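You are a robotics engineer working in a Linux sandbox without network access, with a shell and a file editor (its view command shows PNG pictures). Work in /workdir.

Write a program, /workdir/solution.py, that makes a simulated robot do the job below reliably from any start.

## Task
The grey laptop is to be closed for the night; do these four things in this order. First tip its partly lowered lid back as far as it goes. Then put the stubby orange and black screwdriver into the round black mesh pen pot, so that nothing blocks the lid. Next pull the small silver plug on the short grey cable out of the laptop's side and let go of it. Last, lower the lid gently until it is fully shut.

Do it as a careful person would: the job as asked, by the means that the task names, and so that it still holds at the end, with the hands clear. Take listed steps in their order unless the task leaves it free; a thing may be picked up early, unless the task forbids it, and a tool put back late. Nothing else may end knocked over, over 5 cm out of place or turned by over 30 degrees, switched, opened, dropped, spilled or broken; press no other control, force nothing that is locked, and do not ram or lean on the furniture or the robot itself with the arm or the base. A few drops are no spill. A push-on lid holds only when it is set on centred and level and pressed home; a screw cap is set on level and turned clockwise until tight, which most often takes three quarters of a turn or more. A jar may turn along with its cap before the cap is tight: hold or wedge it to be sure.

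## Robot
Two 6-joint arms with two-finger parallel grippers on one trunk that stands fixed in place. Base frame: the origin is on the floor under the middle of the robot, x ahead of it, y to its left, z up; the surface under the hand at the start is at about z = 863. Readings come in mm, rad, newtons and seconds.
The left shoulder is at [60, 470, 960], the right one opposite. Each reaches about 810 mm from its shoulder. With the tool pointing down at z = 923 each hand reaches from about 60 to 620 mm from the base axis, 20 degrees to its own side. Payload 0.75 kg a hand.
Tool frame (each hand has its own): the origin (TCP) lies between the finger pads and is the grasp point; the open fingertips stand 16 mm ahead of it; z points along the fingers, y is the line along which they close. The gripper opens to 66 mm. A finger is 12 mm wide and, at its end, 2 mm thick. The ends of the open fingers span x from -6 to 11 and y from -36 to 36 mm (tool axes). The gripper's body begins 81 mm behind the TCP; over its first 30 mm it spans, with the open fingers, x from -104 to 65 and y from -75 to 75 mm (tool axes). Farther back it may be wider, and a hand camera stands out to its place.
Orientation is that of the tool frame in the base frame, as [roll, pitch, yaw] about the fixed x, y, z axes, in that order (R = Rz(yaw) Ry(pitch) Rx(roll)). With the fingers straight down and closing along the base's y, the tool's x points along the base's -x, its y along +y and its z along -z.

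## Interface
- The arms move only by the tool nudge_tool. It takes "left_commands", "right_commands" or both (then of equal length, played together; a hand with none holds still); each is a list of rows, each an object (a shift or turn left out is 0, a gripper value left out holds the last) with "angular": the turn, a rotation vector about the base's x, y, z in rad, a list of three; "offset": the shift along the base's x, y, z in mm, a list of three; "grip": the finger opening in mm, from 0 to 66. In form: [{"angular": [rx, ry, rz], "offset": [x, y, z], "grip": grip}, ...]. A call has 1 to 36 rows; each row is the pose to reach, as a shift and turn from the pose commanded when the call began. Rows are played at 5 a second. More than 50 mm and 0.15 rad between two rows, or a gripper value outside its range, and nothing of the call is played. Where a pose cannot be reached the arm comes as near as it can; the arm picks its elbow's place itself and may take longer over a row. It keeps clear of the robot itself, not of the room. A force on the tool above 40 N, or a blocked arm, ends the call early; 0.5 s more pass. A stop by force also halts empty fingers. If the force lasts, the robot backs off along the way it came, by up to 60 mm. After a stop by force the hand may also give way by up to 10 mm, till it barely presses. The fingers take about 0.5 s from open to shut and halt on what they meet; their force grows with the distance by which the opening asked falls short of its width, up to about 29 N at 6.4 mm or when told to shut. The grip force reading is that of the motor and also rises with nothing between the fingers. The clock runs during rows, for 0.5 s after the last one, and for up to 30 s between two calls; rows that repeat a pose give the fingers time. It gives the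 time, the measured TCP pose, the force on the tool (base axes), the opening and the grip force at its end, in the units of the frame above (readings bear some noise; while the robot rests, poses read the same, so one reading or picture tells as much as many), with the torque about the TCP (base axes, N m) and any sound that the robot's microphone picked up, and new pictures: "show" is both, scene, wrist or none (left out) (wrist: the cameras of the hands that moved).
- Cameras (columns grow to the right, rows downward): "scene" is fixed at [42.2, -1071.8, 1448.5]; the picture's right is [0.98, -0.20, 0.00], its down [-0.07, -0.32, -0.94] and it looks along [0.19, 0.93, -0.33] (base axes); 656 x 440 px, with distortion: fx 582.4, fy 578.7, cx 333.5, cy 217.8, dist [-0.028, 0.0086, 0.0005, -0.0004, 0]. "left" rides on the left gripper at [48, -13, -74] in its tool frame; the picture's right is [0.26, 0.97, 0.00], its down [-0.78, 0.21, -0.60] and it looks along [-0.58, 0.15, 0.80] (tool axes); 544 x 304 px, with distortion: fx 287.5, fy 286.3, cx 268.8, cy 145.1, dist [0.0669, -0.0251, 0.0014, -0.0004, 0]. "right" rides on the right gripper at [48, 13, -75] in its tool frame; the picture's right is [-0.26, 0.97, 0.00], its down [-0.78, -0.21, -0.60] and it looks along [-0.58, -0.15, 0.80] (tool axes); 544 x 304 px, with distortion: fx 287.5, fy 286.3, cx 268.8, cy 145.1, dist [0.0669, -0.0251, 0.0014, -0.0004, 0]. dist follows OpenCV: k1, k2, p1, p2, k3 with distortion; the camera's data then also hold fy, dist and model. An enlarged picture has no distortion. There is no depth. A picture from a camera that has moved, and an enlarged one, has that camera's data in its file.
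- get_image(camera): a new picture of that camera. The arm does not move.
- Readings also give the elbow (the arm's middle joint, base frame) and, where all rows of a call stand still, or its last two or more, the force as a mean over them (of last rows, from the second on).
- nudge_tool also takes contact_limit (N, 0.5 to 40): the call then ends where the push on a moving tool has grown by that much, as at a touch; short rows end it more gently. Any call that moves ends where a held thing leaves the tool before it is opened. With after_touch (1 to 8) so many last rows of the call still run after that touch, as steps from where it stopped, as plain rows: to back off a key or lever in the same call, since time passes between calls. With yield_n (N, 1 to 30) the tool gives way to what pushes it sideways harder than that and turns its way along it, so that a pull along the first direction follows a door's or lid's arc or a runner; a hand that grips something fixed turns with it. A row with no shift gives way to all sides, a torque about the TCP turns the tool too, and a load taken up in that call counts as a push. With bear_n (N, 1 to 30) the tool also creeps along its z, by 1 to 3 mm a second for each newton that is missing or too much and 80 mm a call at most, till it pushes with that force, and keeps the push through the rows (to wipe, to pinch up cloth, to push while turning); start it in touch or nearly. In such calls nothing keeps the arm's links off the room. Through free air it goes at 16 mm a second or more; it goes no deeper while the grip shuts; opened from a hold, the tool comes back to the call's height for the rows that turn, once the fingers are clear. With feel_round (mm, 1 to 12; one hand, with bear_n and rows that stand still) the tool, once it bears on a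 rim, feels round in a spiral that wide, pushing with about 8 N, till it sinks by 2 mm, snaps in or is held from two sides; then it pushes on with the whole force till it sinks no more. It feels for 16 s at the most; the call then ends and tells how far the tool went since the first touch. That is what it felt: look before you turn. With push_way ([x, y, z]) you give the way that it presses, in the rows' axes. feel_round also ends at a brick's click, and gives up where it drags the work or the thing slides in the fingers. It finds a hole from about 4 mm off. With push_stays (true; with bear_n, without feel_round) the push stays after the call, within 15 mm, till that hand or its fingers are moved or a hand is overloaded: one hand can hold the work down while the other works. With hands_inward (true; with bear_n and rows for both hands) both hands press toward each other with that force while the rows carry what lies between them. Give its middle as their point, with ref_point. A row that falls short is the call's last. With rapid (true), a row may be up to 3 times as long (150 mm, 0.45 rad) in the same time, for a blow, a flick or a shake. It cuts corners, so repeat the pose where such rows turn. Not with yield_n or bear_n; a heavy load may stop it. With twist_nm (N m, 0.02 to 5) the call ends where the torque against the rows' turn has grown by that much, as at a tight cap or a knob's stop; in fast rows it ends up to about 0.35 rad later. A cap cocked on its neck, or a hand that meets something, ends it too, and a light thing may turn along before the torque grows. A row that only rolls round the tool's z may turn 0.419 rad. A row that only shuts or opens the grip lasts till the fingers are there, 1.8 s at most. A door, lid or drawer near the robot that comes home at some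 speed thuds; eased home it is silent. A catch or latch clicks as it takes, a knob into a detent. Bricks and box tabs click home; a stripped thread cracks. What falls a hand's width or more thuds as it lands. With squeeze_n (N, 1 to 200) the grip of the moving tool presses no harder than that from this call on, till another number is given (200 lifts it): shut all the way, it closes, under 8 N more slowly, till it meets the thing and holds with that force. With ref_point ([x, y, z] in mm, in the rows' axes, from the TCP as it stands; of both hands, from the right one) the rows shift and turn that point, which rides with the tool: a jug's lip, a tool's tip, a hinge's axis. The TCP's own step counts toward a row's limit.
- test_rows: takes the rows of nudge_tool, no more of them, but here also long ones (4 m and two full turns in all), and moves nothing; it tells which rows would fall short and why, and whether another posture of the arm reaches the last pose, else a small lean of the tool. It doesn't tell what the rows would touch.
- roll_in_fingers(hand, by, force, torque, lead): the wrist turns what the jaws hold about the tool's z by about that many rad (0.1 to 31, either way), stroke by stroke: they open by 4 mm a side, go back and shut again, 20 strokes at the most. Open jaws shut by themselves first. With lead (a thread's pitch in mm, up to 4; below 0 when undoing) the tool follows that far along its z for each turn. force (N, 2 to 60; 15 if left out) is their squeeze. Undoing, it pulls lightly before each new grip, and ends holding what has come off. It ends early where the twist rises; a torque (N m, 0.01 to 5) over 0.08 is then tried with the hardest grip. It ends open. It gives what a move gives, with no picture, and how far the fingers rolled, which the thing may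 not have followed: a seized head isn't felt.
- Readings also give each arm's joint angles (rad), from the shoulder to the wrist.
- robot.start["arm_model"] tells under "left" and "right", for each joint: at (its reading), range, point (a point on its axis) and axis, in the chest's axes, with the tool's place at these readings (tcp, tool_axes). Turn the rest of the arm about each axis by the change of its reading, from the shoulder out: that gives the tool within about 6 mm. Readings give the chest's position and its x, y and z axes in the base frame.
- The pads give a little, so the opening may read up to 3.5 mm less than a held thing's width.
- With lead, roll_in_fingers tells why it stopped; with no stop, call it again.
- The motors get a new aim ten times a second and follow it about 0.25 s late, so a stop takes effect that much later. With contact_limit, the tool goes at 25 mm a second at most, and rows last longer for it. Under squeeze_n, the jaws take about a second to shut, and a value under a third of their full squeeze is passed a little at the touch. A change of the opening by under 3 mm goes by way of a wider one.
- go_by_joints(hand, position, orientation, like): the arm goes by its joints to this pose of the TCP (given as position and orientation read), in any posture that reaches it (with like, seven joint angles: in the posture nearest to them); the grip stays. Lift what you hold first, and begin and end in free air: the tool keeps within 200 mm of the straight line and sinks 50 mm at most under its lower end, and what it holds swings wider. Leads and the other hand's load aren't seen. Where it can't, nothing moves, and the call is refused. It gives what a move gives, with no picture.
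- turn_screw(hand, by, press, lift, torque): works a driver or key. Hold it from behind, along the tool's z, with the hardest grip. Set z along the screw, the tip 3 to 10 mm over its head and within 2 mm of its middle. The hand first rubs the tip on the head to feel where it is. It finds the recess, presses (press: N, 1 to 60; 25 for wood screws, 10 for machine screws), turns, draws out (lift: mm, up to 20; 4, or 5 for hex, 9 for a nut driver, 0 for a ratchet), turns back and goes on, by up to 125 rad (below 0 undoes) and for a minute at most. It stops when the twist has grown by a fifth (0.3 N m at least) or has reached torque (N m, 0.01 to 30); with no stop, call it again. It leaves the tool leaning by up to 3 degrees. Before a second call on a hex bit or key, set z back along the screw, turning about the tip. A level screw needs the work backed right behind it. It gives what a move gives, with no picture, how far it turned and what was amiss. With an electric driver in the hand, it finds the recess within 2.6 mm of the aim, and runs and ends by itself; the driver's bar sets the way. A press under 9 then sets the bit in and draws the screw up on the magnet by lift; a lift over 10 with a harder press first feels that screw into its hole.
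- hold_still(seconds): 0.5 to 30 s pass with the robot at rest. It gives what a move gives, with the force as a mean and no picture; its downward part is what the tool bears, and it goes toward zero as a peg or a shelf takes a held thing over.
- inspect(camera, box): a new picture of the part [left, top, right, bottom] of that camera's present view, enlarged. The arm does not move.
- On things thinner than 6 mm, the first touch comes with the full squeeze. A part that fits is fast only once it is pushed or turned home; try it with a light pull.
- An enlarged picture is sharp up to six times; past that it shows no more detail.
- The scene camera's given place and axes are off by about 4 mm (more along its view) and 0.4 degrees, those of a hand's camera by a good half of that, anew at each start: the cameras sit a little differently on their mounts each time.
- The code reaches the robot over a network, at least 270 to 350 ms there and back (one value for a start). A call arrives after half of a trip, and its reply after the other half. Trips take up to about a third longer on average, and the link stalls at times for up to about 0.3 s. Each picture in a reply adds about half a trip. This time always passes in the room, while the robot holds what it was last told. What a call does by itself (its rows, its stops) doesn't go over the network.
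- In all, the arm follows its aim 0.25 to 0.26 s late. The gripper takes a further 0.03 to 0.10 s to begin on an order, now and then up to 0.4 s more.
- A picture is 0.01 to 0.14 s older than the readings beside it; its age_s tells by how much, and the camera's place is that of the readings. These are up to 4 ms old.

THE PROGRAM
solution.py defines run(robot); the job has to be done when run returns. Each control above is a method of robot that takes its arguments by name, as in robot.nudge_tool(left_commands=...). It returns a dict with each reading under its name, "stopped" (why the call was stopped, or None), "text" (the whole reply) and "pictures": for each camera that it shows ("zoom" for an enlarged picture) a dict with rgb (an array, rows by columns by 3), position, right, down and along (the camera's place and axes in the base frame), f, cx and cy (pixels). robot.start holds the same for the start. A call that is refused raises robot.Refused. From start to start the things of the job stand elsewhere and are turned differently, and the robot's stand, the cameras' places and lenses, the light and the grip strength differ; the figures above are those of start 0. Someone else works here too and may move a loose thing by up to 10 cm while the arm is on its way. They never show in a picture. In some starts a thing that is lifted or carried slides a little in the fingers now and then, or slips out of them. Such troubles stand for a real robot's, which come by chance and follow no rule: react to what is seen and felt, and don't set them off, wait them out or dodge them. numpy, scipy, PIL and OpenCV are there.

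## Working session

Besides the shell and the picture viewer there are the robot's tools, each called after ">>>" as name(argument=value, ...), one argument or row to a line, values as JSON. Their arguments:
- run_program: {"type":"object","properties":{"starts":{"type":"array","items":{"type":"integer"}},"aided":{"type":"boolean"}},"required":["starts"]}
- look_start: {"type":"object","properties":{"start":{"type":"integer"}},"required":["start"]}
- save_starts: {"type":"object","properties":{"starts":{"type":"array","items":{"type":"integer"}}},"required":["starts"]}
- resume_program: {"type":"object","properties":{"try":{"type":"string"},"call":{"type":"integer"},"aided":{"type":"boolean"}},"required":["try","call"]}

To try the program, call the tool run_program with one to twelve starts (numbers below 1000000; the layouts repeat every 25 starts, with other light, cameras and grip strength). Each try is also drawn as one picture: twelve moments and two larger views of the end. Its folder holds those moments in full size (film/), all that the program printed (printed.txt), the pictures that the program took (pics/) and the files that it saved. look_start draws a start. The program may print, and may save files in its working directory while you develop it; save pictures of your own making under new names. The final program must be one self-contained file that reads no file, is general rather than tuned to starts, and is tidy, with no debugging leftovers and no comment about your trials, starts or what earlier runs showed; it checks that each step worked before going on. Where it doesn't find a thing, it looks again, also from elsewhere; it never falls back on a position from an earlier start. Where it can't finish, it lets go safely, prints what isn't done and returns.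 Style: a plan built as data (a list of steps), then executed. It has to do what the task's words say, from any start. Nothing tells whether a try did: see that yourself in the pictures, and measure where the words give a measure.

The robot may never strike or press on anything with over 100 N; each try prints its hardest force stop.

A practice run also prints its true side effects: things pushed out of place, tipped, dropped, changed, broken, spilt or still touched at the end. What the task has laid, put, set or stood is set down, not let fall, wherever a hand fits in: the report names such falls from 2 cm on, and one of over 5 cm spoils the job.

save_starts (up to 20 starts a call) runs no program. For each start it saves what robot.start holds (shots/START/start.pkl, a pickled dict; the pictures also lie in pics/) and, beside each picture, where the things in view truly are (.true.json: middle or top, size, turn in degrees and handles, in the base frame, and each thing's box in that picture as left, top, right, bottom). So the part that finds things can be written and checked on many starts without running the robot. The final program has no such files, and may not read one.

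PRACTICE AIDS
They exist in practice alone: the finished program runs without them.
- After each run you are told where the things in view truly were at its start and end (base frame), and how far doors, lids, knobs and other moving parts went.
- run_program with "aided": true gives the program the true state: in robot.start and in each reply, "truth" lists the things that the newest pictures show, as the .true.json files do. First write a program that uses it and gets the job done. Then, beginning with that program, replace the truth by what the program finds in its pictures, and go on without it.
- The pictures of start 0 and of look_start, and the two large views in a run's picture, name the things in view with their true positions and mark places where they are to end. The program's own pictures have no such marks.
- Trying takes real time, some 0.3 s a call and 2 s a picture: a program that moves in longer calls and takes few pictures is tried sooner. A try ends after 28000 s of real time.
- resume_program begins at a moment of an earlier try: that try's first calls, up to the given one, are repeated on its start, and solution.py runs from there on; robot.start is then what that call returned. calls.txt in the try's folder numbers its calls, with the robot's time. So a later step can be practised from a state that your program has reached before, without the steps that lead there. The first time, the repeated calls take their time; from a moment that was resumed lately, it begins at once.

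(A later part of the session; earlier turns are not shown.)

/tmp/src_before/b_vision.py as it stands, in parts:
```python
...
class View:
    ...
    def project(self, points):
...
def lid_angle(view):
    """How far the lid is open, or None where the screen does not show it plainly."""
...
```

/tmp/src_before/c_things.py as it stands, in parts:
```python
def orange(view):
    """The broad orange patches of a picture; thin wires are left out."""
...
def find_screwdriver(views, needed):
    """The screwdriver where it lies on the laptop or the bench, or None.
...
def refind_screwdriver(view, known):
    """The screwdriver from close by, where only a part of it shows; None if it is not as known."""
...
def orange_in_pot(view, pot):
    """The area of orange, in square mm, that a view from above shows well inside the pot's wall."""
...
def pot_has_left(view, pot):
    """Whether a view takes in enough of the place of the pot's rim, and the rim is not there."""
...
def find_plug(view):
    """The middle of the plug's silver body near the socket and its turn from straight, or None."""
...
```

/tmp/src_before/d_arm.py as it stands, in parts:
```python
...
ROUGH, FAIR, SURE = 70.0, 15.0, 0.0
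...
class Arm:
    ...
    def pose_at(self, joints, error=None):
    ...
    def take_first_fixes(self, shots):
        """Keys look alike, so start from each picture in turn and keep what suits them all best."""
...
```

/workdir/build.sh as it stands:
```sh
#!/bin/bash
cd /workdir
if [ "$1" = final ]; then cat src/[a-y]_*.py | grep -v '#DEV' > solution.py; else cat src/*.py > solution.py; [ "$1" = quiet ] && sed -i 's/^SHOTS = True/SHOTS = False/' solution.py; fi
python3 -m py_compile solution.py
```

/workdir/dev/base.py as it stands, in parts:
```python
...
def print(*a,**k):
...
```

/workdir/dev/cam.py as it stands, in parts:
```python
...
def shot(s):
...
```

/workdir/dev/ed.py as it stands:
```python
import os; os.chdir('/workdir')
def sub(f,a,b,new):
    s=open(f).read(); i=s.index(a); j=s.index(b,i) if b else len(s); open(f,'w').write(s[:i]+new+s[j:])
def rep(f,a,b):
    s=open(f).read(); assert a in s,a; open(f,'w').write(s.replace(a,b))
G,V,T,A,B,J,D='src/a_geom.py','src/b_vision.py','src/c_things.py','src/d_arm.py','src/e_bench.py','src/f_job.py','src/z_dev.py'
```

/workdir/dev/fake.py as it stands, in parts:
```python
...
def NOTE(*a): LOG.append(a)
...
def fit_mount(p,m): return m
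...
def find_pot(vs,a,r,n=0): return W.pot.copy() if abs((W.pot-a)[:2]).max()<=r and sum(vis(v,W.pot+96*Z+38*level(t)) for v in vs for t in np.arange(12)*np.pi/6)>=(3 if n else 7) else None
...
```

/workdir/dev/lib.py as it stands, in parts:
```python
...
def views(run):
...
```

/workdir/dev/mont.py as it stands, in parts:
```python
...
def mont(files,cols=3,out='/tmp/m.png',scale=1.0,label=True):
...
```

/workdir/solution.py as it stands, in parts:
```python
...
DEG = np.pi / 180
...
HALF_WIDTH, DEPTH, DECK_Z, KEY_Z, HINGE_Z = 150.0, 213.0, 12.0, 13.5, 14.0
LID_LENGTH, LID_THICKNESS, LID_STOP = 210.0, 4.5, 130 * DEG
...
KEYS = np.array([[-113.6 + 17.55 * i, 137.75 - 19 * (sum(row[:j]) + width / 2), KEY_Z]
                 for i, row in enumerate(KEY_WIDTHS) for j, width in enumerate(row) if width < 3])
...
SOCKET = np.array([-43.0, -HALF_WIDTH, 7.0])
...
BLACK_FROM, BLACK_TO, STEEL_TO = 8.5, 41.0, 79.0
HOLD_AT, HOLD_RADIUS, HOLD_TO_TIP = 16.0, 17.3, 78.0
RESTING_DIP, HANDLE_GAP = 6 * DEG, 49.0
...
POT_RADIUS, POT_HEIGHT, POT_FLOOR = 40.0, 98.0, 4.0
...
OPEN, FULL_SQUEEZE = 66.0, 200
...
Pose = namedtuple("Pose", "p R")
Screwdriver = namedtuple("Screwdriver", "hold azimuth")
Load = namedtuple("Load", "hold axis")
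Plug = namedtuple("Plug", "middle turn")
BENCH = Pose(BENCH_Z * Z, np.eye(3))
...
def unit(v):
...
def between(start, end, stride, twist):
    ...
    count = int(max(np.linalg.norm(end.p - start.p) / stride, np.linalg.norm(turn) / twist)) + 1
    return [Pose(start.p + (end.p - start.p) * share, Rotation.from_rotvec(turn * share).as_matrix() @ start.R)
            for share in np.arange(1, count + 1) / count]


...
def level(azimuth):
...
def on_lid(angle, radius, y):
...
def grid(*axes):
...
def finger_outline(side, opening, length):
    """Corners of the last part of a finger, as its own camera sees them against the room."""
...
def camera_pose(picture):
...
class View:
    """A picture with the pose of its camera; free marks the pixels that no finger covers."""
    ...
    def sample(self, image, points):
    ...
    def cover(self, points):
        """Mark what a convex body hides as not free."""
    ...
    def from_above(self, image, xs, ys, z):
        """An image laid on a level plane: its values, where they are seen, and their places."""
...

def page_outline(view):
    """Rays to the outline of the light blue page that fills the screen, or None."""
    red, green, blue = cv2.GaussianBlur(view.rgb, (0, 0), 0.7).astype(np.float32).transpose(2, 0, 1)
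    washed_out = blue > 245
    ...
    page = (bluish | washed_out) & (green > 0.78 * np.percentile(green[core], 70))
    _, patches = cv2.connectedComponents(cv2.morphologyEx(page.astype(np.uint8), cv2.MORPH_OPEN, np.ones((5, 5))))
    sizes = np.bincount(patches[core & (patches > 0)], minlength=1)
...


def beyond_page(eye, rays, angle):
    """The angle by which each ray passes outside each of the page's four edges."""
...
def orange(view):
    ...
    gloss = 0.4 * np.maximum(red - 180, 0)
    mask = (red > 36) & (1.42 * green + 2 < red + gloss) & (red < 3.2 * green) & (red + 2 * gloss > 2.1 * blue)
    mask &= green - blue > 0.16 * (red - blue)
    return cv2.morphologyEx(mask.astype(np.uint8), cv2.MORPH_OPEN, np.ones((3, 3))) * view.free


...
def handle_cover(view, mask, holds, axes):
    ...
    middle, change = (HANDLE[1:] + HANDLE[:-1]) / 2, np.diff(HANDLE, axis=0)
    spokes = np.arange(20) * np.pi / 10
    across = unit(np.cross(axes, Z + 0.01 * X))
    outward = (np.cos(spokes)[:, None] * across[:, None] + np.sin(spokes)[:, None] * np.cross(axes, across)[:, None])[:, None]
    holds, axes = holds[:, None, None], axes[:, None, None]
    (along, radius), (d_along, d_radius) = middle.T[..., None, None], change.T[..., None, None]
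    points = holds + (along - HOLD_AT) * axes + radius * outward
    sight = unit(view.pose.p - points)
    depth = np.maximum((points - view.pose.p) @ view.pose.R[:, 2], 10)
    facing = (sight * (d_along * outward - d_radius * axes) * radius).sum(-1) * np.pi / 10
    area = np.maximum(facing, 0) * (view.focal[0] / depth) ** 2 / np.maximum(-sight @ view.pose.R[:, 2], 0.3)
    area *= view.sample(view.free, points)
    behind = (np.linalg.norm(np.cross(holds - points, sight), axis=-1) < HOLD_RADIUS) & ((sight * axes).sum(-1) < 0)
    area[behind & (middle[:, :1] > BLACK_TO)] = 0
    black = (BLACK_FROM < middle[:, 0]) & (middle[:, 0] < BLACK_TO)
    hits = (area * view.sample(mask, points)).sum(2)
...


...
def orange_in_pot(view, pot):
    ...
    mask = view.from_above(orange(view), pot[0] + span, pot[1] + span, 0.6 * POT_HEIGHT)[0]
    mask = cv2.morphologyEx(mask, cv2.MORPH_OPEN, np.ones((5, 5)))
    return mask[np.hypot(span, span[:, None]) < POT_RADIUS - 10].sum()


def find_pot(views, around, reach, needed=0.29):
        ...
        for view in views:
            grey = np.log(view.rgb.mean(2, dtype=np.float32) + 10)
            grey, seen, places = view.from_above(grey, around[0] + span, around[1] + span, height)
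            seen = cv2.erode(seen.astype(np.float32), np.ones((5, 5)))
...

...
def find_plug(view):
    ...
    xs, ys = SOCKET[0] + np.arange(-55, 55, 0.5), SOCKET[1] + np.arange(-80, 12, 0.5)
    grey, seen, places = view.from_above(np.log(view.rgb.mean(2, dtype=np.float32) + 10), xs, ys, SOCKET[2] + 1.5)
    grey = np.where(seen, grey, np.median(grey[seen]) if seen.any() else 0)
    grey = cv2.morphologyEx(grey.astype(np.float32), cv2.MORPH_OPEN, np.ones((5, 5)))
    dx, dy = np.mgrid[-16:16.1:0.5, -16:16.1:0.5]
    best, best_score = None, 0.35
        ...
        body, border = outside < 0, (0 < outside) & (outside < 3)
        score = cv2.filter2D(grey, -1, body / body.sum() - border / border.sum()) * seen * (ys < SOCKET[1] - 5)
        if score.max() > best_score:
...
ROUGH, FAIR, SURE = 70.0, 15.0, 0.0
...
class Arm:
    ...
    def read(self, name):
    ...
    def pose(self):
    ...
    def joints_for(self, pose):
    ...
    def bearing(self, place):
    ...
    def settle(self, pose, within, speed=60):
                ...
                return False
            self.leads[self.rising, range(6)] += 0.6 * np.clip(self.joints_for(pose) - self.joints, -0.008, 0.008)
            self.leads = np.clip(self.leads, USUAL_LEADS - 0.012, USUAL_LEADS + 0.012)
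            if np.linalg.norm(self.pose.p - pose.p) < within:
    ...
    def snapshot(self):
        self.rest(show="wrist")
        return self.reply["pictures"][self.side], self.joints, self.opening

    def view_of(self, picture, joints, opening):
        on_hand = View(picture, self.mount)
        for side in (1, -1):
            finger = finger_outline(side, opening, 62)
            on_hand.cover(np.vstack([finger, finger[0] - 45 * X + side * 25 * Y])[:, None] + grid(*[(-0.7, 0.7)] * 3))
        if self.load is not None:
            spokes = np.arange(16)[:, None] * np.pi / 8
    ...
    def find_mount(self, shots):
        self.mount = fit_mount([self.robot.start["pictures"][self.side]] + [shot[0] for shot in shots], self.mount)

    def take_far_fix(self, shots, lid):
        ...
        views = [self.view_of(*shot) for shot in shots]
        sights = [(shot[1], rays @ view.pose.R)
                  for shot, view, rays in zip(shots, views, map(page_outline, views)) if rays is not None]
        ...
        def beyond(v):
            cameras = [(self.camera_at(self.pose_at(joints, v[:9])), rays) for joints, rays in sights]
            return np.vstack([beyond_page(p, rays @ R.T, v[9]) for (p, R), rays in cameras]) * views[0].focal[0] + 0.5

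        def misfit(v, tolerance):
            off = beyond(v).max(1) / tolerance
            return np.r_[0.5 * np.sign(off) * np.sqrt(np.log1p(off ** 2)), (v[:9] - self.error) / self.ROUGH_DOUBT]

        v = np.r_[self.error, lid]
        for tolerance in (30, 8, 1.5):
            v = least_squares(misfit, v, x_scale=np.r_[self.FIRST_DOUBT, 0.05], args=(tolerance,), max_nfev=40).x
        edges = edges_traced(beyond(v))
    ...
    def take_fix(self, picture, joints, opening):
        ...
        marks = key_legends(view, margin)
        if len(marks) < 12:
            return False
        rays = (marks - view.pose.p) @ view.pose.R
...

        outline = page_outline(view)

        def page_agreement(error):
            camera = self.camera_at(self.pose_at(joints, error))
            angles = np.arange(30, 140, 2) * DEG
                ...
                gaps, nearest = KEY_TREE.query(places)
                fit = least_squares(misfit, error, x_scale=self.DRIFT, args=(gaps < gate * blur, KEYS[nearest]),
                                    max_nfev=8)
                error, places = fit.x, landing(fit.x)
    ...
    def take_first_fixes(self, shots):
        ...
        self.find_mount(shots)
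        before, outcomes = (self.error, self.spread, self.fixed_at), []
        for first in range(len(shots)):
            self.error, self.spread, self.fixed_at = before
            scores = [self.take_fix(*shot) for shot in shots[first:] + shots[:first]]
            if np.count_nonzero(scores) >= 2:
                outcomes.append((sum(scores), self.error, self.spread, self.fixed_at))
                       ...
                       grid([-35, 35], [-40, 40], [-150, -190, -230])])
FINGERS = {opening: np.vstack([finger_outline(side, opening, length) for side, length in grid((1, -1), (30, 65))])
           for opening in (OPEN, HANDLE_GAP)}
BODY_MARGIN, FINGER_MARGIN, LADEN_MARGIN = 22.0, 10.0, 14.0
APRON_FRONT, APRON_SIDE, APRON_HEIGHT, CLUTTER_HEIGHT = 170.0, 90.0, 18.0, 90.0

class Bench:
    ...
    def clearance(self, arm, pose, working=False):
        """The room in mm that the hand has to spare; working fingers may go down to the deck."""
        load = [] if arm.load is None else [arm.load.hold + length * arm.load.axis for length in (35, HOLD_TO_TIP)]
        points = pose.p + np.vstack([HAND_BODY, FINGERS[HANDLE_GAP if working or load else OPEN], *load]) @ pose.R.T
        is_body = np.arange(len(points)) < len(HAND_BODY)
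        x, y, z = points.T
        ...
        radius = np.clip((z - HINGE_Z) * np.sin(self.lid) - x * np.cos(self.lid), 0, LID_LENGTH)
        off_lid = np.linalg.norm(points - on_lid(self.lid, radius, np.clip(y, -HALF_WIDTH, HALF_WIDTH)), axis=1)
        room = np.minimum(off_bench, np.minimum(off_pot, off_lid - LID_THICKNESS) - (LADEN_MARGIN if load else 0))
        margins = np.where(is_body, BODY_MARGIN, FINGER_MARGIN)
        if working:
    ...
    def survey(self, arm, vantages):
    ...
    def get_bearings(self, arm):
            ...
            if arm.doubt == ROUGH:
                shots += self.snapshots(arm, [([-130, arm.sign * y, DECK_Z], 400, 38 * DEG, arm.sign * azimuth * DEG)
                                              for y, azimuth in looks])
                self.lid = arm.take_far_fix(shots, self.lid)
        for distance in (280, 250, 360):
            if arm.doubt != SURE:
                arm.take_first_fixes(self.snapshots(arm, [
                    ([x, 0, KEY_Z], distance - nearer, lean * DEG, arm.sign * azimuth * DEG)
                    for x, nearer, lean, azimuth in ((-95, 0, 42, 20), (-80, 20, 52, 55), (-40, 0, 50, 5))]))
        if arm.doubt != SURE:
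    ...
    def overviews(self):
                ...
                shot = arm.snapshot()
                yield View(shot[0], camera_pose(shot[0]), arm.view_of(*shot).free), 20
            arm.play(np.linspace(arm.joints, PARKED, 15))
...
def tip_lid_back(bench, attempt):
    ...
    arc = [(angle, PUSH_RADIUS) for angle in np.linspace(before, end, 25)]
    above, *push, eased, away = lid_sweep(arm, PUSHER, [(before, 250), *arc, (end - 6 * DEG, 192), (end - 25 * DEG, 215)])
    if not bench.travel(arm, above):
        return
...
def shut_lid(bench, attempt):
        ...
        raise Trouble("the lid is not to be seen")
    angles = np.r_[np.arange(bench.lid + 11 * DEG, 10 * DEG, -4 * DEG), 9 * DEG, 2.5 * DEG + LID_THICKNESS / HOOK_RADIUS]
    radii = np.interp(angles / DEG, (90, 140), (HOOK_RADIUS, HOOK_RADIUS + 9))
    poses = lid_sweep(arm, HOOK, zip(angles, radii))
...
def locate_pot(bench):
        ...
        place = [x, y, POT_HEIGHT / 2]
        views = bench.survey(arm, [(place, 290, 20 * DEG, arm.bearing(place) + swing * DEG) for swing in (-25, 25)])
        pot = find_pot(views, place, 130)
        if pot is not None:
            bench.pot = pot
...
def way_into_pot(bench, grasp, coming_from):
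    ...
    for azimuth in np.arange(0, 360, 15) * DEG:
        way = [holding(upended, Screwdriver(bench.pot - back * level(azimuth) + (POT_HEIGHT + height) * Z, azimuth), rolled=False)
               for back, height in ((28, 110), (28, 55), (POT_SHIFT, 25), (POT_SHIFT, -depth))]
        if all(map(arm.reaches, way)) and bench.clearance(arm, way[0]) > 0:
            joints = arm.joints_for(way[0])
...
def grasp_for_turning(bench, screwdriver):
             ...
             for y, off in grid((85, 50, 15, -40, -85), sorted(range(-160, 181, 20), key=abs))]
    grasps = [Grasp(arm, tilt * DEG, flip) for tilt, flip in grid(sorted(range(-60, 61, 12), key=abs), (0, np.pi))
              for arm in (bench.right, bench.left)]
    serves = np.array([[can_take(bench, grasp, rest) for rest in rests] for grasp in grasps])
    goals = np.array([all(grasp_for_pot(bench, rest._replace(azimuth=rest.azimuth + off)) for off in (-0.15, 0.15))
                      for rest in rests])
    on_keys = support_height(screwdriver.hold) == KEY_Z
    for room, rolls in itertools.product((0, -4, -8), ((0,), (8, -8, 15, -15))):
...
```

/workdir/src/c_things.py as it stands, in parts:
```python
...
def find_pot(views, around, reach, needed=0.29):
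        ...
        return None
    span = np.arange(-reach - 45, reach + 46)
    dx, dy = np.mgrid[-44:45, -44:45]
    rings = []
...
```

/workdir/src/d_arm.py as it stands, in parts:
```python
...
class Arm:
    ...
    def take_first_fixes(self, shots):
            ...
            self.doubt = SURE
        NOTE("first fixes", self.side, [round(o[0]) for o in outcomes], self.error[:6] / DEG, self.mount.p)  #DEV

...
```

```bash
cd /workdir && python3 - <<'E'
exec(open('dev/ed.py').read())
# geometry
rep(G,'''    return [Pose(start.p + (end.p - start.p) * share, Rotation.from_rotvec(turn * share).as_matrix() @ start.R)
            for share in np.arange(1, count + 1) / count]''','''    shares = np.arange(1, count + 1)[:, None] / count
    turned = Rotation.from_rotvec(shares * turn).as_matrix() @ start.R
    return list(map(Pose, start.p + shares * (end.p - start.p), turned))''')
# vision
rep(V,'''def page_outline(view):''','''def channels(view):
    return cv2.GaussianBlur(view.rgb, (0, 0), 0.7).astype(np.float32).transpose(2, 0, 1)


def brightness(view):
    return np.log(view.rgb.mean(2, dtype=np.float32) + 10)


def broad_parts(image, width):
    """An image without its light details that are narrower than some pixels."""
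    return cv2.morphologyEx(image.astype(np.float32), cv2.MORPH_OPEN, np.ones((width, width)))


def page_outline(view):''')
rep(V,"    red, green, blue = cv2.GaussianBlur(view.rgb, (0, 0), 0.7).astype(np.float32).transpose(2, 0, 1)","    red, green, blue = channels(view)")
rep(T,"    red, green, blue = cv2.GaussianBlur(view.rgb, (0, 0), 0.7).astype(np.float32).transpose(2, 0, 1)","    red, green, blue = channels(view)")
rep(V,"cv2.connectedComponents(cv2.morphologyEx(page.astype(np.uint8), cv2.MORPH_OPEN, np.ones((5, 5))))","cv2.connectedComponents(broad_parts(page, 5).astype(np.uint8))")
rep(T,'''    mask = (red > 36) & (1.42 * green + 2 < red + gloss) & (red < 3.2 * green) & (red + 2 * gloss > 2.1 * blue)
    mask &= green - blue > 0.16 * (red - blue)
    return cv2.morphologyEx(mask.astype(np.uint8), cv2.MORPH_OPEN, np.ones((3, 3))) * view.free''','''    mask = (red > 36) & (1.42 * green + 2 < red + gloss) & (red < 3.2 * green)
    mask &= (red + 2 * gloss > 2.1 * blue) & (green - blue > 0.16 * (red - blue))
    return broad_parts(mask, 3) * view.free''')
rep(T,'''    spokes = np.arange(20) * np.pi / 10
    across = unit(np.cross(axes, Z + 0.01 * X))
    outward = (np.cos(spokes)[:, None] * across[:, None] + np.sin(spokes)[:, None] * np.cross(axes, across)[:, None])[:, None]
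    holds, axes = holds[:, None, None], axes[:, None, None]
''','''    holds, axes = holds[:, None, None], axes[:, None, None]
    spokes, across = np.arange(20)[:, None] * np.pi / 10, unit(np.cross(axes, Z))
    outward = np.cos(spokes) * across + np.sin(spokes) * np.cross(axes, across)
''')
rep(T,'''    area = np.maximum(facing, 0) * (view.focal[0] / depth) ** 2 / np.maximum(-sight @ view.pose.R[:, 2], 0.3)
    area *= view.sample(view.free, points)
    behind = (np.linalg.norm(np.cross(holds - points, sight), axis=-1) < HOLD_RADIUS) & ((sight * axes).sum(-1) < 0)
    area[behind & (middle[:, :1] > BLACK_TO)] = 0
''','''    area = np.maximum(facing, 0) * view.sample(view.free, points)
    area *= (view.focal[0] / depth) ** 2 / np.maximum(-sight @ view.pose.R[:, 2], 0.3)
    in_line = np.linalg.norm(np.cross(holds - points, sight), axis=-1) < HOLD_RADIUS
    area[in_line & ((sight * axes).sum(-1) < 0) & (middle[:, :1] > BLACK_TO)] = 0
''')
rep(T,'''    mask = cv2.morphologyEx(mask, cv2.MORPH_OPEN, np.ones((5, 5)))
    return mask[np.hypot''','''    return broad_parts(mask, 5)[np.hypot''')
rep(T,'''            grey = np.log(view.rgb.mean(2, dtype=np.float32) + 10)
            grey, seen, places = view.from_above(grey, around''','''            grey, seen, places = view.from_above(brightness(view), around''')
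rep(T,"view.from_above(np.log(view.rgb.mean(2, dtype=np.float32) + 10), xs","view.from_above(brightness(view), xs")
rep(T,'''    grey = np.where(seen, grey, np.median(grey[seen]) if seen.any() else 0)
    grey = cv2.morphologyEx(grey.astype(np.float32), cv2.MORPH_OPEN, np.ones((5, 5)))
''','''    grey = broad_parts(np.where(seen, grey, np.median(grey[seen]) if seen.any() else 0), 5)
    beside_laptop = seen & (ys < SOCKET[1] - 5)
''')
rep(T,"* seen * (ys < SOCKET[1] - 5)","* beside_laptop")
# arm
rep(A,'''            self.leads[self.rising, range(6)] += 0.6 * np.clip(self.joints_for(pose) - self.joints, -0.008, 0.008)
''','''            missing = np.clip(self.joints_for(pose) - self.joints, -0.008, 0.008)
            self.leads[self.rising, range(6)] += 0.6 * missing
''')
rep(A,'''    def view_of(self, picture, joints, opening):
''','''    def view_of(self, picture, joints, opening):
        """A snapshot as a view from where the camera truly was, with the fingers and their load masked."""
''')
rep(A,'''            on_hand.cover(np.vstack([finger, finger[0] - 45 * X + side * 25 * Y])[:, None] + grid(*[(-0.7, 0.7)] * 3))
''','''            root = finger[0] - 45 * X + side * 25 * Y
            on_hand.cover(np.vstack([finger, root])[:, None] + grid(*[(-0.7, 0.7)] * 3))
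''')
rep(A,'''        self.mount = fit_mount([self.robot.start["pictures"][self.side]] + [shot[0] for shot in shots], self.mount)
''','''        pictures = [self.robot.start["pictures"][self.side]] + [shot.picture for shot in shots]
        self.mount = fit_mount(pictures, self.mount)
''')
rep(A,'''        return self.reply["pictures"][self.side], self.joints, self.opening''','''        return Shot(self.reply["pictures"][self.side], self.joints, self.opening)''')
rep(G,'''Plug = namedtuple''','''Shot = namedtuple("Shot", "picture joints opening")
Plug = namedtuple''')
rep(A,"sights = [(shot[1], ","sights = [(shot.joints, ")
rep(B,"View(shot[0], camera_pose(shot[0]), ","View(shot.picture, camera_pose(shot.picture), ")
rep(A,'''            return np.vstack([beyond_page(p, rays @ R.T, v[9]) for (p, R), rays in cameras]) * views[0].focal[0] + 0.5
''','''            angles = np.vstack([beyond_page(p, rays @ R.T, v[9]) for (p, R), rays in cameras])
            return angles * views[0].focal[0] + 0.5
''')
rep(A,'''            return np.r_[0.5 * np.sign(off) * np.sqrt(np.log1p(off ** 2)), (v[:9] - self.error) / self.ROUGH_DOUBT]
''','''            softened = 0.5 * np.sign(off) * np.sqrt(np.log1p(off ** 2))
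            return np.r_[softened, (v[:9] - self.error) / self.ROUGH_DOUBT]
''')
rep(A,'''        v = np.r_[self.error, lid]
''','''        v, scale = np.r_[self.error, lid], np.r_[self.FIRST_DOUBT, 0.05]
''')
rep(A,"x_scale=np.r_[self.FIRST_DOUBT, 0.05], args","x_scale=scale, args")
rep(A,'''                fit = least_squares(misfit, error, x_scale=self.DRIFT, args=(gaps < gate * blur, KEYS[nearest]),
                                    max_nfev=8)''','''                fit = least_squares(misfit, error, x_scale=self.DRIFT, max_nfev=8,
                                    args=(gaps < gate * blur, KEYS[nearest]))''')
rep(A,'''        if len(marks) < 12:
            return False''','''        if len(marks) < 12:
            return 0''')
rep(A,'''KEY_Z))

        outline = page_outline(view)
''','''KEY_Z))
        outline = page_outline(view)
''')
rep(A,'''        before, outcomes = (self.error, self.spread, self.fixed_at), []
''','''        before = self.error, self.spread, self.fixed_at
        best, best_score = before, 0
        outcomes = []  #DEV
''')
sub(A,"            if np.count_nonzero(scores) >= 2:","        NOTE(\"first fixes\"",'''            if np.count_nonzero(scores) >= 2: outcomes.append([sum(scores)])  #DEV
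            if np.count_nonzero(scores) >= 2 and sum(scores) > best_score:
                best, best_score = (self.error, self.spread, self.fixed_at), sum(scores)
                self.doubt = SURE
        self.error, self.spread, self.fixed_at = best
''')
# bench
rep(B,'''FINGERS = {opening: np.vstack([finger_outline(side, opening, length) for side, length in grid((1, -1), (30, 65))])
           for opening in (OPEN, HANDLE_GAP)}''','''FINGERS = {gap: np.vstack([finger_outline(side, gap, length) for side, length in grid((1, -1), (30, 65))])
           for gap in (OPEN, HANDLE_GAP)}''')
rep(B,'''APRON_FRONT, APRON_SIDE,''','''
# Round the laptop the bench is taken to be clear down to the deck; farther off, to be cluttered.
APRON_FRONT, APRON_SIDE,''')
rep(B,'''        load = [] if arm.load is None else [arm.load.hold + length * arm.load.axis for length in (35, HOLD_TO_TIP)]
        points = pose.p + np.vstack([HAND_BODY, FINGERS[HANDLE_GAP if working or load else OPEN], *load]) @ pose.R.T
''','''        load = [arm.load.hold + length * arm.load.axis for length in (35, HOLD_TO_TIP) if arm.load]
        fingers = FINGERS[HANDLE_GAP if working or load else OPEN]
        points = pose.p + np.vstack([HAND_BODY, fingers, *load]) @ pose.R.T
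''')
rep(B,'''        off_lid = np.linalg.norm(points - on_lid(self.lid, radius, np.clip(y, -HALF_WIDTH, HALF_WIDTH)), axis=1)
        room = np.minimum(off_bench, np.minimum(off_pot, off_lid - LID_THICKNESS) - (LADEN_MARGIN if load else 0))
''','''        nearest = on_lid(self.lid, radius, np.clip(y, -HALF_WIDTH, HALF_WIDTH))
        off_lid = np.linalg.norm(points - nearest, axis=1) - LID_THICKNESS
        room = np.minimum(off_bench, np.minimum(off_pot, off_lid) - (LADEN_MARGIN if load else 0))
''')
rep(B,'''                shots += self.snapshots(arm, [([-130, arm.sign * y, DECK_Z], 400, 38 * DEG, arm.sign * azimuth * DEG)
                                              for y, azimuth in looks])
''','''                shots += self.snapshots(arm, [([-130, y, DECK_Z], 400, 38 * DEG, azimuth * DEG)
                                              for y, azimuth in arm.sign * np.array(looks)])
''')
rep(B,'''        for distance in (280, 250, 360):
''','''        looks = (-95, 0, 42, 20), (-80, 20, 52, 55), (-40, 0, 50, 5)
        for distance in (280, 250, 360):
''')
rep(B,"for x, nearer, lean, azimuth in ((-95, 0, 42, 20), (-80, 20, 52, 55), (-40, 0, 50, 5))]))","for x, nearer, lean, azimuth in looks]))")
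# job
rep(J,'''    above, *push, eased, away = lid_sweep(arm, PUSHER, [(before, 250), *arc, (end - 6 * DEG, 192), (end - 25 * DEG, 215)])
''','''    retreat = (end - 6 * DEG, PUSH_RADIUS + 2), (end - 25 * DEG, LID_LENGTH + 5)
    above, *push, eased, away = lid_sweep(arm, PUSHER, [(before, LID_LENGTH + 40), *arc, *retreat])
''')
rep(J,'''    angles = np.r_[np.arange(bench.lid + 11 * DEG, 10 * DEG, -4 * DEG), 9 * DEG, 2.5 * DEG + LID_THICKNESS / HOOK_RADIUS]
''','''    ajar = 2.5 * DEG + LID_THICKNESS / HOOK_RADIUS
    angles = np.r_[np.arange(bench.lid + 11 * DEG, 10 * DEG, -4 * DEG), 9 * DEG, ajar]
''')
rep(J,'''        views = bench.survey(arm, [(place, 290, 20 * DEG, arm.bearing(place) + swing * DEG) for swing in (-25, 25)])
        pot = find_pot(views, place, 130)
''','''        vantages = [(place, 290, 20 * DEG, arm.bearing(place) + swing * DEG) for swing in (-25, 25)]
        pot = find_pot(bench.survey(arm, vantages), place, 130)
''')
rep(J,'''        way = [holding(upended, Screwdriver(bench.pot - back * level(azimuth) + (POT_HEIGHT + height) * Z, azimuth), rolled=False)
               for back, height in ((28, 110), (28, 55), (POT_SHIFT, 25), (POT_SHIFT, -depth))]
''','''        holds = [bench.pot - back * level(azimuth) + (POT_HEIGHT + height) * Z
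                 for back, height in ((28, 110), (28, 55), (POT_SHIFT, 25), (POT_SHIFT, -depth))]
        way = [holding(upended, Screwdriver(hold, azimuth)) for hold in holds]
''')
rep(J,'''    grasps = [Grasp(arm, tilt * DEG, flip) for tilt, flip in grid(sorted(range(-60, 61, 12), key=abs), (0, np.pi))
              for arm in (bench.right, bench.left)]
''','''    grasps = [Grasp(arm, tilt * DEG, flip) for tilt in sorted(range(-60, 61, 12), key=abs)
              for flip in (0, np.pi) for arm in (bench.right, bench.left)]
''')
rep(J,'''    goals = np.array([all(grasp_for_pot(bench, rest._replace(azimuth=rest.azimuth + off)) for off in (-0.15, 0.15))
                      for rest in rests])
''','''    goals = np.array([all(grasp_for_pot(bench, Screwdriver(hold, azimuth + off)) for off in (-0.15, 0.15))
                      for hold, azimuth in rests])
''')
E
./build.sh final; awk 'length>108{print FNR": "$0}' solution.py; OMP_NUM_THREADS=1 python3 dev/fake.py 40 none; cat dev/lib.py | head -40
```

```text
528:             grey, seen, places = view.from_above(brightness(view), around[0] + span, around[1] + span, height)
40 (True, (), (), (), 0)
time [208.6 258.3 299.6]
import sys,time,pickle,glob; sys.path.insert(0,'/workdir/dev')
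from mont import mont
from cam import shot
exec(''.join(open(f).read() for f in sorted(glob.glob('/workdir/src/[a-y]_*.py'))))
np.set_printoptions(precision=2,suppress=True,linewidth=200,legacy="1.25")
NOTE=lambda *a: print(*[round(float(x), 3) if isinstance(x, (float, np.floating)) else x for x in a])
class Rb: pass
def views(run):
    rb=Rb();rb.start=shot(0)[0];out={}
    for d in pickle.load(open(f'/workdir/runs/{run}/log.pkl','rb')):
        A=Arm(rb,d['side']);A.error=d['error'];A.mount=Pose(*d['mount']);p=dict(d['picture']);A.load=d.get('load') and Load(*d['load']);A.spread=d.get('spread',A.spread);A.fixed_at=d['joints']
        p['rgb']=cv2.imread(f'/workdir/runs/{run}/pics/{d["n"]}.png')[...,::-1]
        v=A.view_of(p,d['joints'],d['opening']);v.d=d;v.arm=A;v.tool=A.pose_at(d['joints']);out[int(d['n'][:3])]=v
    return out
```

```bash
cd /workdir && python3 - <<'E'
exec(open('dev/ed.py').read())
rep(T,'''    span = np.arange(-reach - 45, reach + 46)
''','''    xs, ys = np.add.outer(around[:2], np.arange(-reach - 45, reach + 46))
''')
rep(T,"view.from_above(brightness(view), around[0] + span, around[1] + span, height)","view.from_above(brightness(view), xs, ys, height)")
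E
cat > dev/t_same.py <<'E'
exec(open('/workdir/dev/lib.py').read())
NOTE=lambda *a:None
old={'NOTE':NOTE}; exec(''.join(open(f).read() for f in sorted(glob.glob('/tmp/src_before/[a-c]_*.py'))),old)
def flat(x): return np.zeros(1) if x is None else np.hstack([np.ravel(y) for y in x]) if isinstance(x,tuple) else np.ravel(x)
bad=n=0
for run in sys.argv[1:]:
    for k,v in views(run).items():
        pot=np.array([-259,-150,0.])
        for f,a in (('lid_angle',(v,)),('find_screwdriver',([v],.55)),('find_pot',([v],pot,40)),('orange_in_pot',(v,pot)),('find_plug',(v,))):
            x,y=flat(globals()[f](*a)),flat(old[f](*a));n+=1
            if x.shape!=y.shape or abs(x-y).max()>1e-3: bad+=1;print(run,k,f,x,y)
print(bad,n)
E
OMP_NUM_THREADS=1 python3 dev/t_same.py 027_start324 027_start21 | cut -c1-200
cat > dev/t_light.py <<'E'
exec(open('/workdir/dev/lib.py').read())
NOTE=lambda *a:None
rows=[]
for run in sorted(glob.glob('/workdir/runs/0[12]*/log.pkl')):
    run=run.split('/')[-2]
    if run[:3] not in('017','022','023','027'): continue
    V=views(run)
    for side in('left','right'):
        v=[v for v in V.values() if v.arm.side==side and v.d['ok']][0]
        pts=grid(np.arange(-200,-130,4),np.arange(-140,140,8),[12]);ok=v.sample(v.free,pts)>.9
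        c=[np.median(v.sample(v.rgb[...,i],pts)[ok]) for i in range(3)]
        g=v.rgb[...,1].astype(np.float32);noise=np.median(abs(g-cv2.GaussianBlur(g,(0,0),1.5)))*1.5
        rows.append([c[1],c[0]/c[1],c[2]/c[1],noise])
print(np.percentile(rows,[0,5,50,95,100],axis=0),len(rows))
E
OMP_NUM_THREADS=1 python3 dev/t_light.py
```

```text
027_start324 19 find_screwdriver [-144.62  -72.19   29.3     4.24] [-144.12  -72.69   29.3     4.24]
027_start324 35 find_screwdriver [-143.11  -73.06   29.3     4.34] [-143.19  -73.24   29.3     4.34]
027_start324 37 find_screwdriver [-141.46  -75.92   29.3     4.29] [-141.96  -75.42   29.3     4.26]
027_start324 49 find_screwdriver [0.] [-127.1   -35.73   29.3     4.31]
027_start324 52 find_screwdriver [-145.08  -73.61   29.3     4.44] [-145.43  -74.44   29.3     4.43]
027_start324 60 find_screwdriver [-153.8   -93.33   29.3     0.92] [-154.3   -92.33   29.3     0.92]
027_start324 84 find_screwdriver [-99.2    3.75  30.8    4.16] [-98.2    3.25  30.8    4.14]
027_start324 94 find_screwdriver [-96.76   3.35  30.8    4.14] [-96.22   3.11  30.8    4.11]
027_start324 113 find_screwdriver [-175.69   84.08   29.3     1.05] [-176.19   84.58   29.3     1.05]
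027_start324 121 find_screwdriver [-178.44   85.27   29.3     1.02] [-178.66   84.98   29.3     1.  ]
027_start21 17 find_screwdriver [-111.49  -77.59   30.8     3.37] [-129.02  -83.18   29.3     6.46]
027_start21 35 find_screwdriver [-109.64  -75.37   30.8     3.39] [-109.86  -75.26   30.8     3.41]
027_start21 63 find_screwdriver [-110.89  -78.11   30.8     3.37] [-110.87  -78.12   30.8     3.37]
027_start21 76 find_screwdriver [-130.05  -82.74   29.3     0.17] [-130.05  -82.24   29.3     0.17]
027_start21 95 find_screwdriver [-176.21   85.48   29.3     1.  ] [-174.71   83.98   29.3     1.07]
15 345
numpy/_core/fromnumeric.py:3860: RuntimeWarning: Mean of empty slice.
  return _methods._mean(a, axis=axis, dtype=dtype,
numpy/_core/_methods.py:144: RuntimeWarning: invalid value encountered in divide
  ret = ret.dtype.type(ret / rcount)
Traceback (most recent call last):
  File "/workdir/dev/t_light.py", line 9, in <module>
    v=[v for v in V.values() if v.arm.side==side and v.d['ok']][0]
      ~~~~~~~~~~~~~~~~~~~~~~~~~~~~~~~~~~~~~~~~~~~~~~~~~~~~~~~~~^^^
IndexError: list index out of range
```

```bash
cd /workdir && sed -i "s/        v=\[v for v in V.values() if v.arm.side==side and v.d\['ok'\]\]\[0\]/        vs=[v for v in V.values() if v.arm.side==side and v.d['ok']]\n        if not vs: continue\n        v=vs[0]/; s/np.percentile/np.nanpercentile/; s/arange(-200,-130,4)/arange(-160,-125,4)/" dev/t_light.py; OMP_NUM_THREADS=1 python3 dev/t_light.py 2>/dev/null
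cat > dev/t_stress.py <<'E'
# replay each detection of a run with photometric changes
exec(open('/workdir/dev/lib.py').read())
import re,copy
from multiprocessing import Pool
from collections import Counter
NOTE=lambda *a:None
def alter(v,gain,cast,blur,noise):
    w=copy.copy(v);x=v.rgb.astype(np.float32)
    if blur: x=cv2.GaussianBlur(x,(0,0),blur)
    x=x*gain*np.array(cast)+np.random.default_rng(0).normal(size=x.shape)*noise
    w.rgb=np.clip(x,0,255).astype(np.uint8);w.picture=dict(v.picture,rgb=w.rgb);return w
P={'none':(1,(1,1,1),0,0),'dark':(.6,(1,1,1),0,2),'bright':(1.35,(1,1,1),0,0),'warm':(1,(1.1,1,.88),0,0),'cold':(1,(.88,1,1.1),0,0),'green':(1,(.95,1.06,.95),0,0),'pink':(1,(1.05,.94,1.05),0,0),'blur':(1,(1,1,1),.9,1),'noise':(1,(1,1,1),0,5)}
def one(run):
    V=views(run);seq=[];out=[];prev=None
    for l in open(f'/workdir/runs/{run}/dbg.txt'):
        m=re.match(r'  fix \w+ pic (\d+)',l)
        if m: seq.append(int(m[1]));continue
        nums=[float(x) for x in re.findall(r'-?\d+\.?\d*',l)]
        t=None
        if l.startswith('grasp'): close=2
        if l.startswith('STEP'): close=0;potn=0
        if l.startswith('  lid fit') and nums[0]>128: t=('lid',1,lambda vs:(lid_angle(vs[0]) or 0)>128.5*DEG)
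        elif l.startswith('screwdriver S'):
            sd=Screwdriver(np.array(nums[:3]),nums[3]);near=lambda f:f is not None and np.linalg.norm(f.hold-sd.hold)<4 and np.cos(f.azimuth-sd.azimuth)>.98
            if close: close-=1;t=('refind',1,lambda vs:near(refind_screwdriver(vs[0],sd)))
            elif prev=='glimpse': t=('sd',2,lambda vs:near(find_screwdriver(vs,.84) or find_screwdriver(vs[-1:],.84)));prev=None
            else: prev='glimpse'
        elif l.startswith('  rim shown'): prev='rim'
        elif l.startswith('pot '):
            p=np.array([*nums[:2],0]);okp=lambda f:f is not None and np.linalg.norm(f-p)<5
            if prev=='rim': t=('left',1,lambda vs:not pot_has_left(vs[0],p));prev=None
            elif potn==0: t=('pot',2,lambda vs:okp(find_pot(vs,np.array([-230,-150,0]),130)))
            else: t=('pot1',1,lambda vs:okp(find_pot(vs,p,60)))
            potn+=1
        elif l.startswith('orange in pot') and nums[0]>150: t=('inpot',1,lambda vs:orange_in_pot(vs[0],p)>150)
        elif l.startswith('plug P'):
            def okq(f): return f is not None and np.linalg.norm(f.middle-nums[:3])<2.5
            t=('plug',1,lambda vs:okq(find_plug(vs[0])))
        if t:
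            for k,a in P.items(): out.append((t[0],k,bool(t[2]([alter(V[i],*a) for i in seq[-t[1]:]])),run,seq[-1]))
    for side in('left','right'):
        vs=[v for v in V.values() if v.arm.side==side][:3]
        for k,a in P.items():
            A=copy.deepcopy(vs[0].arm);A.find_mount=lambda s:None;A.doubt=FAIR;A.spread=np.diag(A.FIRST_DOUBT**2);A.error=A.error+np.random.default_rng(1).normal(size=9)*A.DRIFT*2
            A.take_first_fixes([Shot(alter(v,*a).picture,v.d['joints'],v.d['opening']) for v in vs])
            out.append(('fix',k,A.doubt==SURE and np.linalg.norm(A.pose_at(vs[1].d['joints']).p-vs[1].tool.p)<4,run,side))
    return out
runs=[r.split('/')[-1] for p in sys.argv[1:] for r in sorted(glob.glob(f'/workdir/runs/{p}*'))]
R=sum(Pool().map(one,runs,1),[]);pickle.dump(R,open('/tmp/stress.pkl','wb'))
print(' '*8,*[f'{k:>7}' for k in P])
for t in dict.fromkeys(r[0] for r in R): print(f'{t:8}',*[f'{sum(r[0]==t and r[1]==k and not r[2] for r in R):7}' for k in P],' of',sum(r[0]==t and r[1]=='none' for r in R))
E
time OMP_NUM_THREADS=1 python3 dev/t_stress.py 027
```

```text
[[ 54.25   1.01   0.81   0.98]
 [ 56.9    1.14   0.85   1.06]
 [ 65.73   1.19   1.     1.95]
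 [ 78.83   1.27   1.14   3.13]
 [109.81   1.32   1.19   3.56]] 79
            none    dark  bright    warm    cold   green    pink    blur   noise
lid            0       0       0       0       4       0       0       0       0  of 40
pot            0       0       0       0       0       0       0       0       0  of 10
sd             0       0       0       0       0       0       0       0       0  of 17
refind         0       0       1       0       3       0       0       0       0  of 36
left           0       0       0       0       0       0       0       0       0  of 20
pot1           0       0       0       0       0       0       0       0       0  of 10
inpot          0       0       0       0       0       0       0       0       0  of 10
plug           0       0       0       0       0       0       0       0       0  of 44
fix            0       0       0       0       0       0       0       0       0  of 20
real	3m28.254s
user	6m30.780s
sys	0m16.195s
```

```bash
cd /workdir && cat > /tmp/a.py <<'E'
exec(open('/workdir/dev/t_stress.py').read().split("def one(")[0])
NOTE=lambda *a: print('   ',*a)
fs=[]
for t,k,ok,run,n in pickle.load(open('/tmp/stress.pkl','rb')):
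    if ok: continue
    v=alter(views(run)[n],*P[k]);print(t,k,run,n);im=v.rgb.copy()
    if t=='lid':
        lid_angle(v);r=page_outline(v)
        if r is not None:
            for p in v.project(v.pose.p+r*100): cv2.circle(im,tuple(p.round().astype(int)),1,(255,0,0),-1)
    else: cv2.drawContours(im,cv2.findContours(orange(v).astype(np.uint8),cv2.RETR_LIST,1)[0],-1,(0,255,0))
    fs.append(f'/tmp/s_{len(fs)}.png');cv2.imwrite(fs[-1],im[...,::-1])
import subprocess;subprocess.run(['python3','dev/mont.py','3','0.85']+fs)
E
python3 /tmp/a.py
```

```text
refind bright 027_start21 76
refind cold 027_start21 76
lid cold 027_start325 36
      lid fit 56.5 0.24838594821125107 0.23767816532695665
lid cold 027_start325 36
      lid fit 56.5 0.24838594821125107 0.23767816532695665
refind cold 027_start325 73
refind cold 027_start325 75
lid cold 027_start325 156
      lid fit 130.75 0.2666219272020754 0.266364822222349
lid cold 027_start325 156
      lid fit 130.75 0.2666219272020754 0.266364822222349
```

View /tmp/m.png

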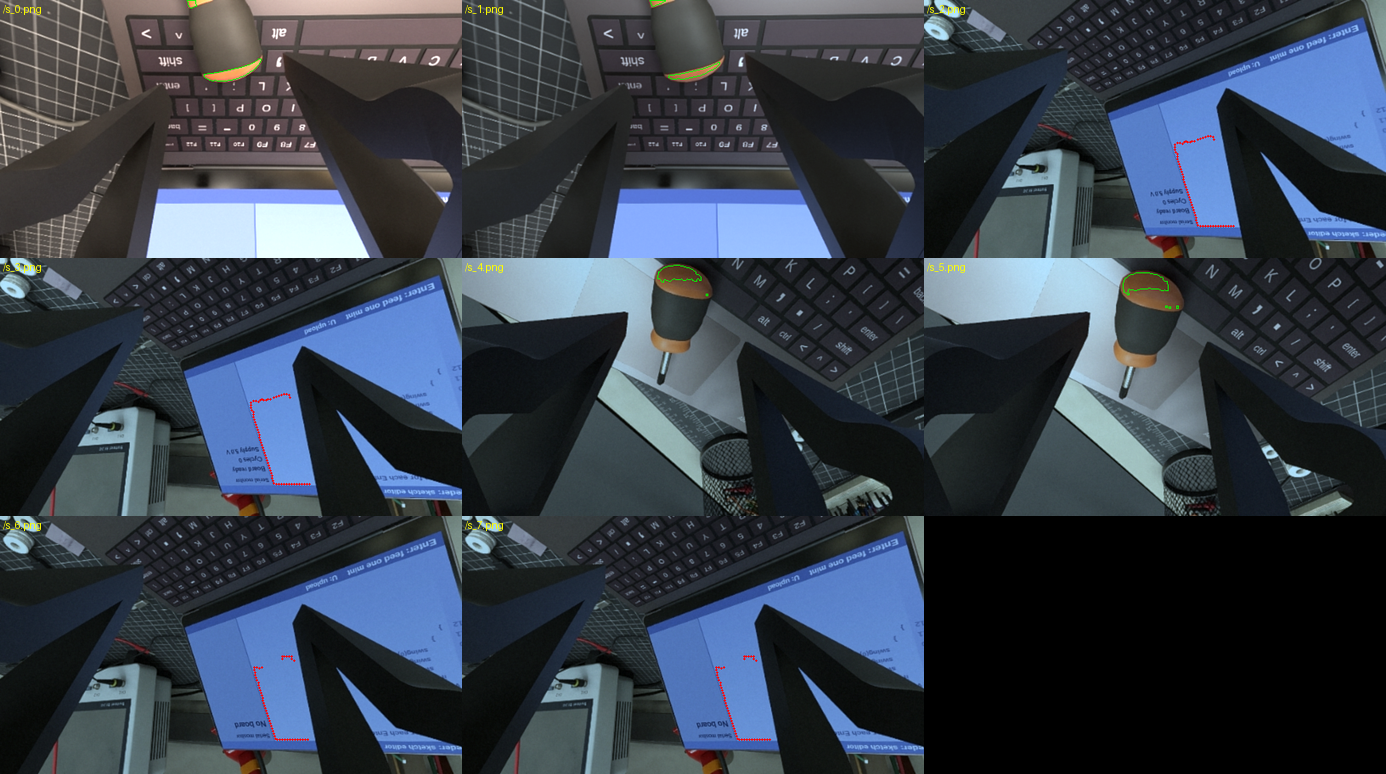

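```bash
cd /workdir && cat > /tmp/a.py <<'E'
exec(open('/workdir/dev/lib.py').read())
NOTE=lambda *a:None
def cast(v):
    r,g,b=channels(v)[:,::4,::4]+1
    ok=(g>25)&(np.maximum(r,b)<250)&(b<1.4*r)&(r<1.6*b)
    return np.median((r/g)[ok]),np.median((b/g)[ok])
def cast2(v):
    r,g,b=channels(v)[:,::4,::4]+1
    ok=(v.free[::4,::4]==0)&(g>12)
    return np.percentile((r/g)[ok],70),np.percentile((b/g)[ok],30)
rows=[]
for run in sorted(glob.glob('/workdir/runs/0*/log.pkl')):
    run=run.split('/')[-2]
    if run[:3] not in('016','017','022','023','027'): continue
    V=views(run)
    for side in('left','right'):
        vs=[v for v in V.values() if v.arm.side==side]
        if len(vs)<4: continue
        c=np.array([cast(v)+cast2(v) for v in vs]);rows.append((run,side,np.median(c,0),c.std(0)))
rows.sort(key=lambda r:r[2][0]/r[2][1])
for r in rows[:8]+rows[len(rows)//2:][:1]+rows[-6:]: print(*r)
print(len(rows),np.std([r[2] for r in rows],0))
E
OMP_NUM_THREADS=1 python3 /tmp/a.py
```

```text
027_start325 left [0.97 0.98 0.96 0.89] [0.   0.03 0.01 0.03]
022_start306 left [1.14 1.02 1.19 0.82] [0.01 0.06 0.01 0.01]
023_start312 right [1.05 0.93 1.07 0.88] [0.01 0.02 0.01 0.03]
027_start24 left [1.08 0.95 1.1  0.85] [0.01 0.04 0.01 0.01]
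017_start14 right [1.08 0.95 1.12 0.88] [0.02 0.01 0.01 0.02]
023_start306 right [1.07 0.94 1.08 0.89] [0.01 0.01 0.01 0.01]
023_start320 right [1.08 0.94 1.1  0.88] [0.01 0.02 0.01 0.02]
023_start319 right [1.08 0.94 1.1  0.89] [0.01 0.01 0.01 0.02]
022_start310 left [1.14 0.96 1.17 0.86] [0.01 0.06 0.01 0.01]
027_start16 right [1.14 0.9  1.18 0.84] [0.01 0.02 0.01 0.02]
023_start321 right [1.15 0.91 1.18 0.85] [0.01 0.01 0.02 0.02]
023_start313 right [1.14 0.9  1.18 0.83] [0.01 0.01 0.02 0.02]
022_start301 right [1.17 0.91 1.22 0.84] [0.01 0.02 0.02 0.01]
022_start303 right [1.12 0.86 1.17 0.76] [0.01 0.03 0.02 0.02]
027_start24 right [1.17 0.89 1.23 0.81] [0.01 0.01 0.03 0.02]
79 [0.03 0.02 0.05 0.03]
```

>>> save_starts(
  starts=[400,401,402,403,404,405,406,407,408,409,410,411,412,413,414,415,416,417,418,419],
)

```text
shots/400: start.pkl, pics/000_scene.true.json, pics/000_right.true.json, pics/000_left.true.json
shots/401: start.pkl, pics/000_scene.true.json, pics/000_right.true.json, pics/000_left.true.json
shots/402: start.pkl, pics/000_scene.true.json, pics/000_right.true.json, pics/000_left.true.json
shots/403: start.pkl, pics/000_scene.true.json, pics/000_right.true.json, pics/000_left.true.json
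shots/404: start.pkl, pics/000_scene.true.json, pics/000_right.true.json, pics/000_left.true.json
shots/405: start.pkl, pics/000_scene.true.json, pics/000_right.true.json, pics/000_left.true.json
shots/406: start.pkl, pics/000_scene.true.json, pics/000_right.true.json, pics/000_left.true.json
shots/407: start.pkl, pics/000_scene.true.json, pics/000_right.true.json, pics/000_left.true.json
shots/408: start.pkl, pics/000_scene.true.json, pics/000_right.true.json, pics/000_left.true.json
shots/409: start.pkl, pics/000_scene.true.json, pics/000_right.true.json, pics/000_left.true.json
shots/410: start.pkl, pics/000_scene.true.json, pics/000_right.true.json, pics/000_left.true.json
shots/411: start.pkl, pics/000_scene.true.json, pics/000_right.true.json, pics/000_left.true.json
shots/412: start.pkl, pics/000_scene.true.json, pics/000_right.true.json, pics/000_left.true.json
shots/413: start.pkl, pics/000_scene.true.json, pics/000_right.true.json, pics/000_left.true.json
shots/414: start.pkl, pics/000_scene.true.json, pics/000_right.true.json, pics/000_left.true.json
shots/415: start.pkl, pics/000_scene.true.json, pics/000_right.true.json, pics/000_left.true.json
shots/416: start.pkl, pics/000_scene.true.json, pics/000_right.true.json, pics/000_left.true.json
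shots/417: start.pkl, pics/000_scene.true.json, pics/000_right.true.json, pics/000_left.true.json
shots/418: start.pkl, pics/000_scene.true.json, pics/000_right.true.json, pics/000_left.true.json
shots/419: start.pkl, pics/000_scene.true.json, pics/000_right.true.json, pics/000_left.true.json
```

>>> save_starts(
  starts=[420,421,422,423,424,425,426,427,428,429,430,431,432,433,434,435,436,437,438,439],
)

```text
shots/420: start.pkl, pics/000_scene.true.json, pics/000_right.true.json, pics/000_left.true.json
shots/421: start.pkl, pics/000_scene.true.json, pics/000_right.true.json, pics/000_left.true.json
shots/422: start.pkl, pics/000_scene.true.json, pics/000_right.true.json, pics/000_left.true.json
shots/423: start.pkl, pics/000_scene.true.json, pics/000_right.true.json, pics/000_left.true.json
shots/424: start.pkl, pics/000_scene.true.json, pics/000_right.true.json, pics/000_left.true.json
shots/425: start.pkl, pics/000_scene.true.json, pics/000_right.true.json, pics/000_left.true.json
shots/426: start.pkl, pics/000_scene.true.json, pics/000_right.true.json, pics/000_left.true.json
shots/427: start.pkl, pics/000_scene.true.json, pics/000_right.true.json, pics/000_left.true.json
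shots/428: start.pkl, pics/000_scene.true.json, pics/000_right.true.json, pics/000_left.true.json
shots/429: start.pkl, pics/000_scene.true.json, pics/000_right.true.json, pics/000_left.true.json
shots/430: start.pkl, pics/000_scene.true.json, pics/000_right.true.json, pics/000_left.true.json
shots/431: start.pkl, pics/000_scene.true.json, pics/000_right.true.json, pics/000_left.true.json
shots/432: start.pkl, pics/000_scene.true.json, pics/000_right.true.json, pics/000_left.true.json
shots/433: start.pkl, pics/000_scene.true.json, pics/000_right.true.json, pics/000_left.true.json
shots/434: start.pkl, pics/000_scene.true.json, pics/000_right.true.json, pics/000_left.true.json
shots/435: start.pkl, pics/000_scene.true.json, pics/000_right.true.json, pics/000_left.true.json
shots/436: start.pkl, pics/000_scene.true.json, pics/000_right.true.json, pics/000_left.true.json
shots/437: start.pkl, pics/000_scene.true.json, pics/000_right.true.json, pics/000_left.true.json
shots/438: start.pkl, pics/000_scene.true.json, pics/000_right.true.json, pics/000_left.true.json
shots/439: start.pkl, pics/000_scene.true.json, pics/000_right.true.json, pics/000_left.true.json
```

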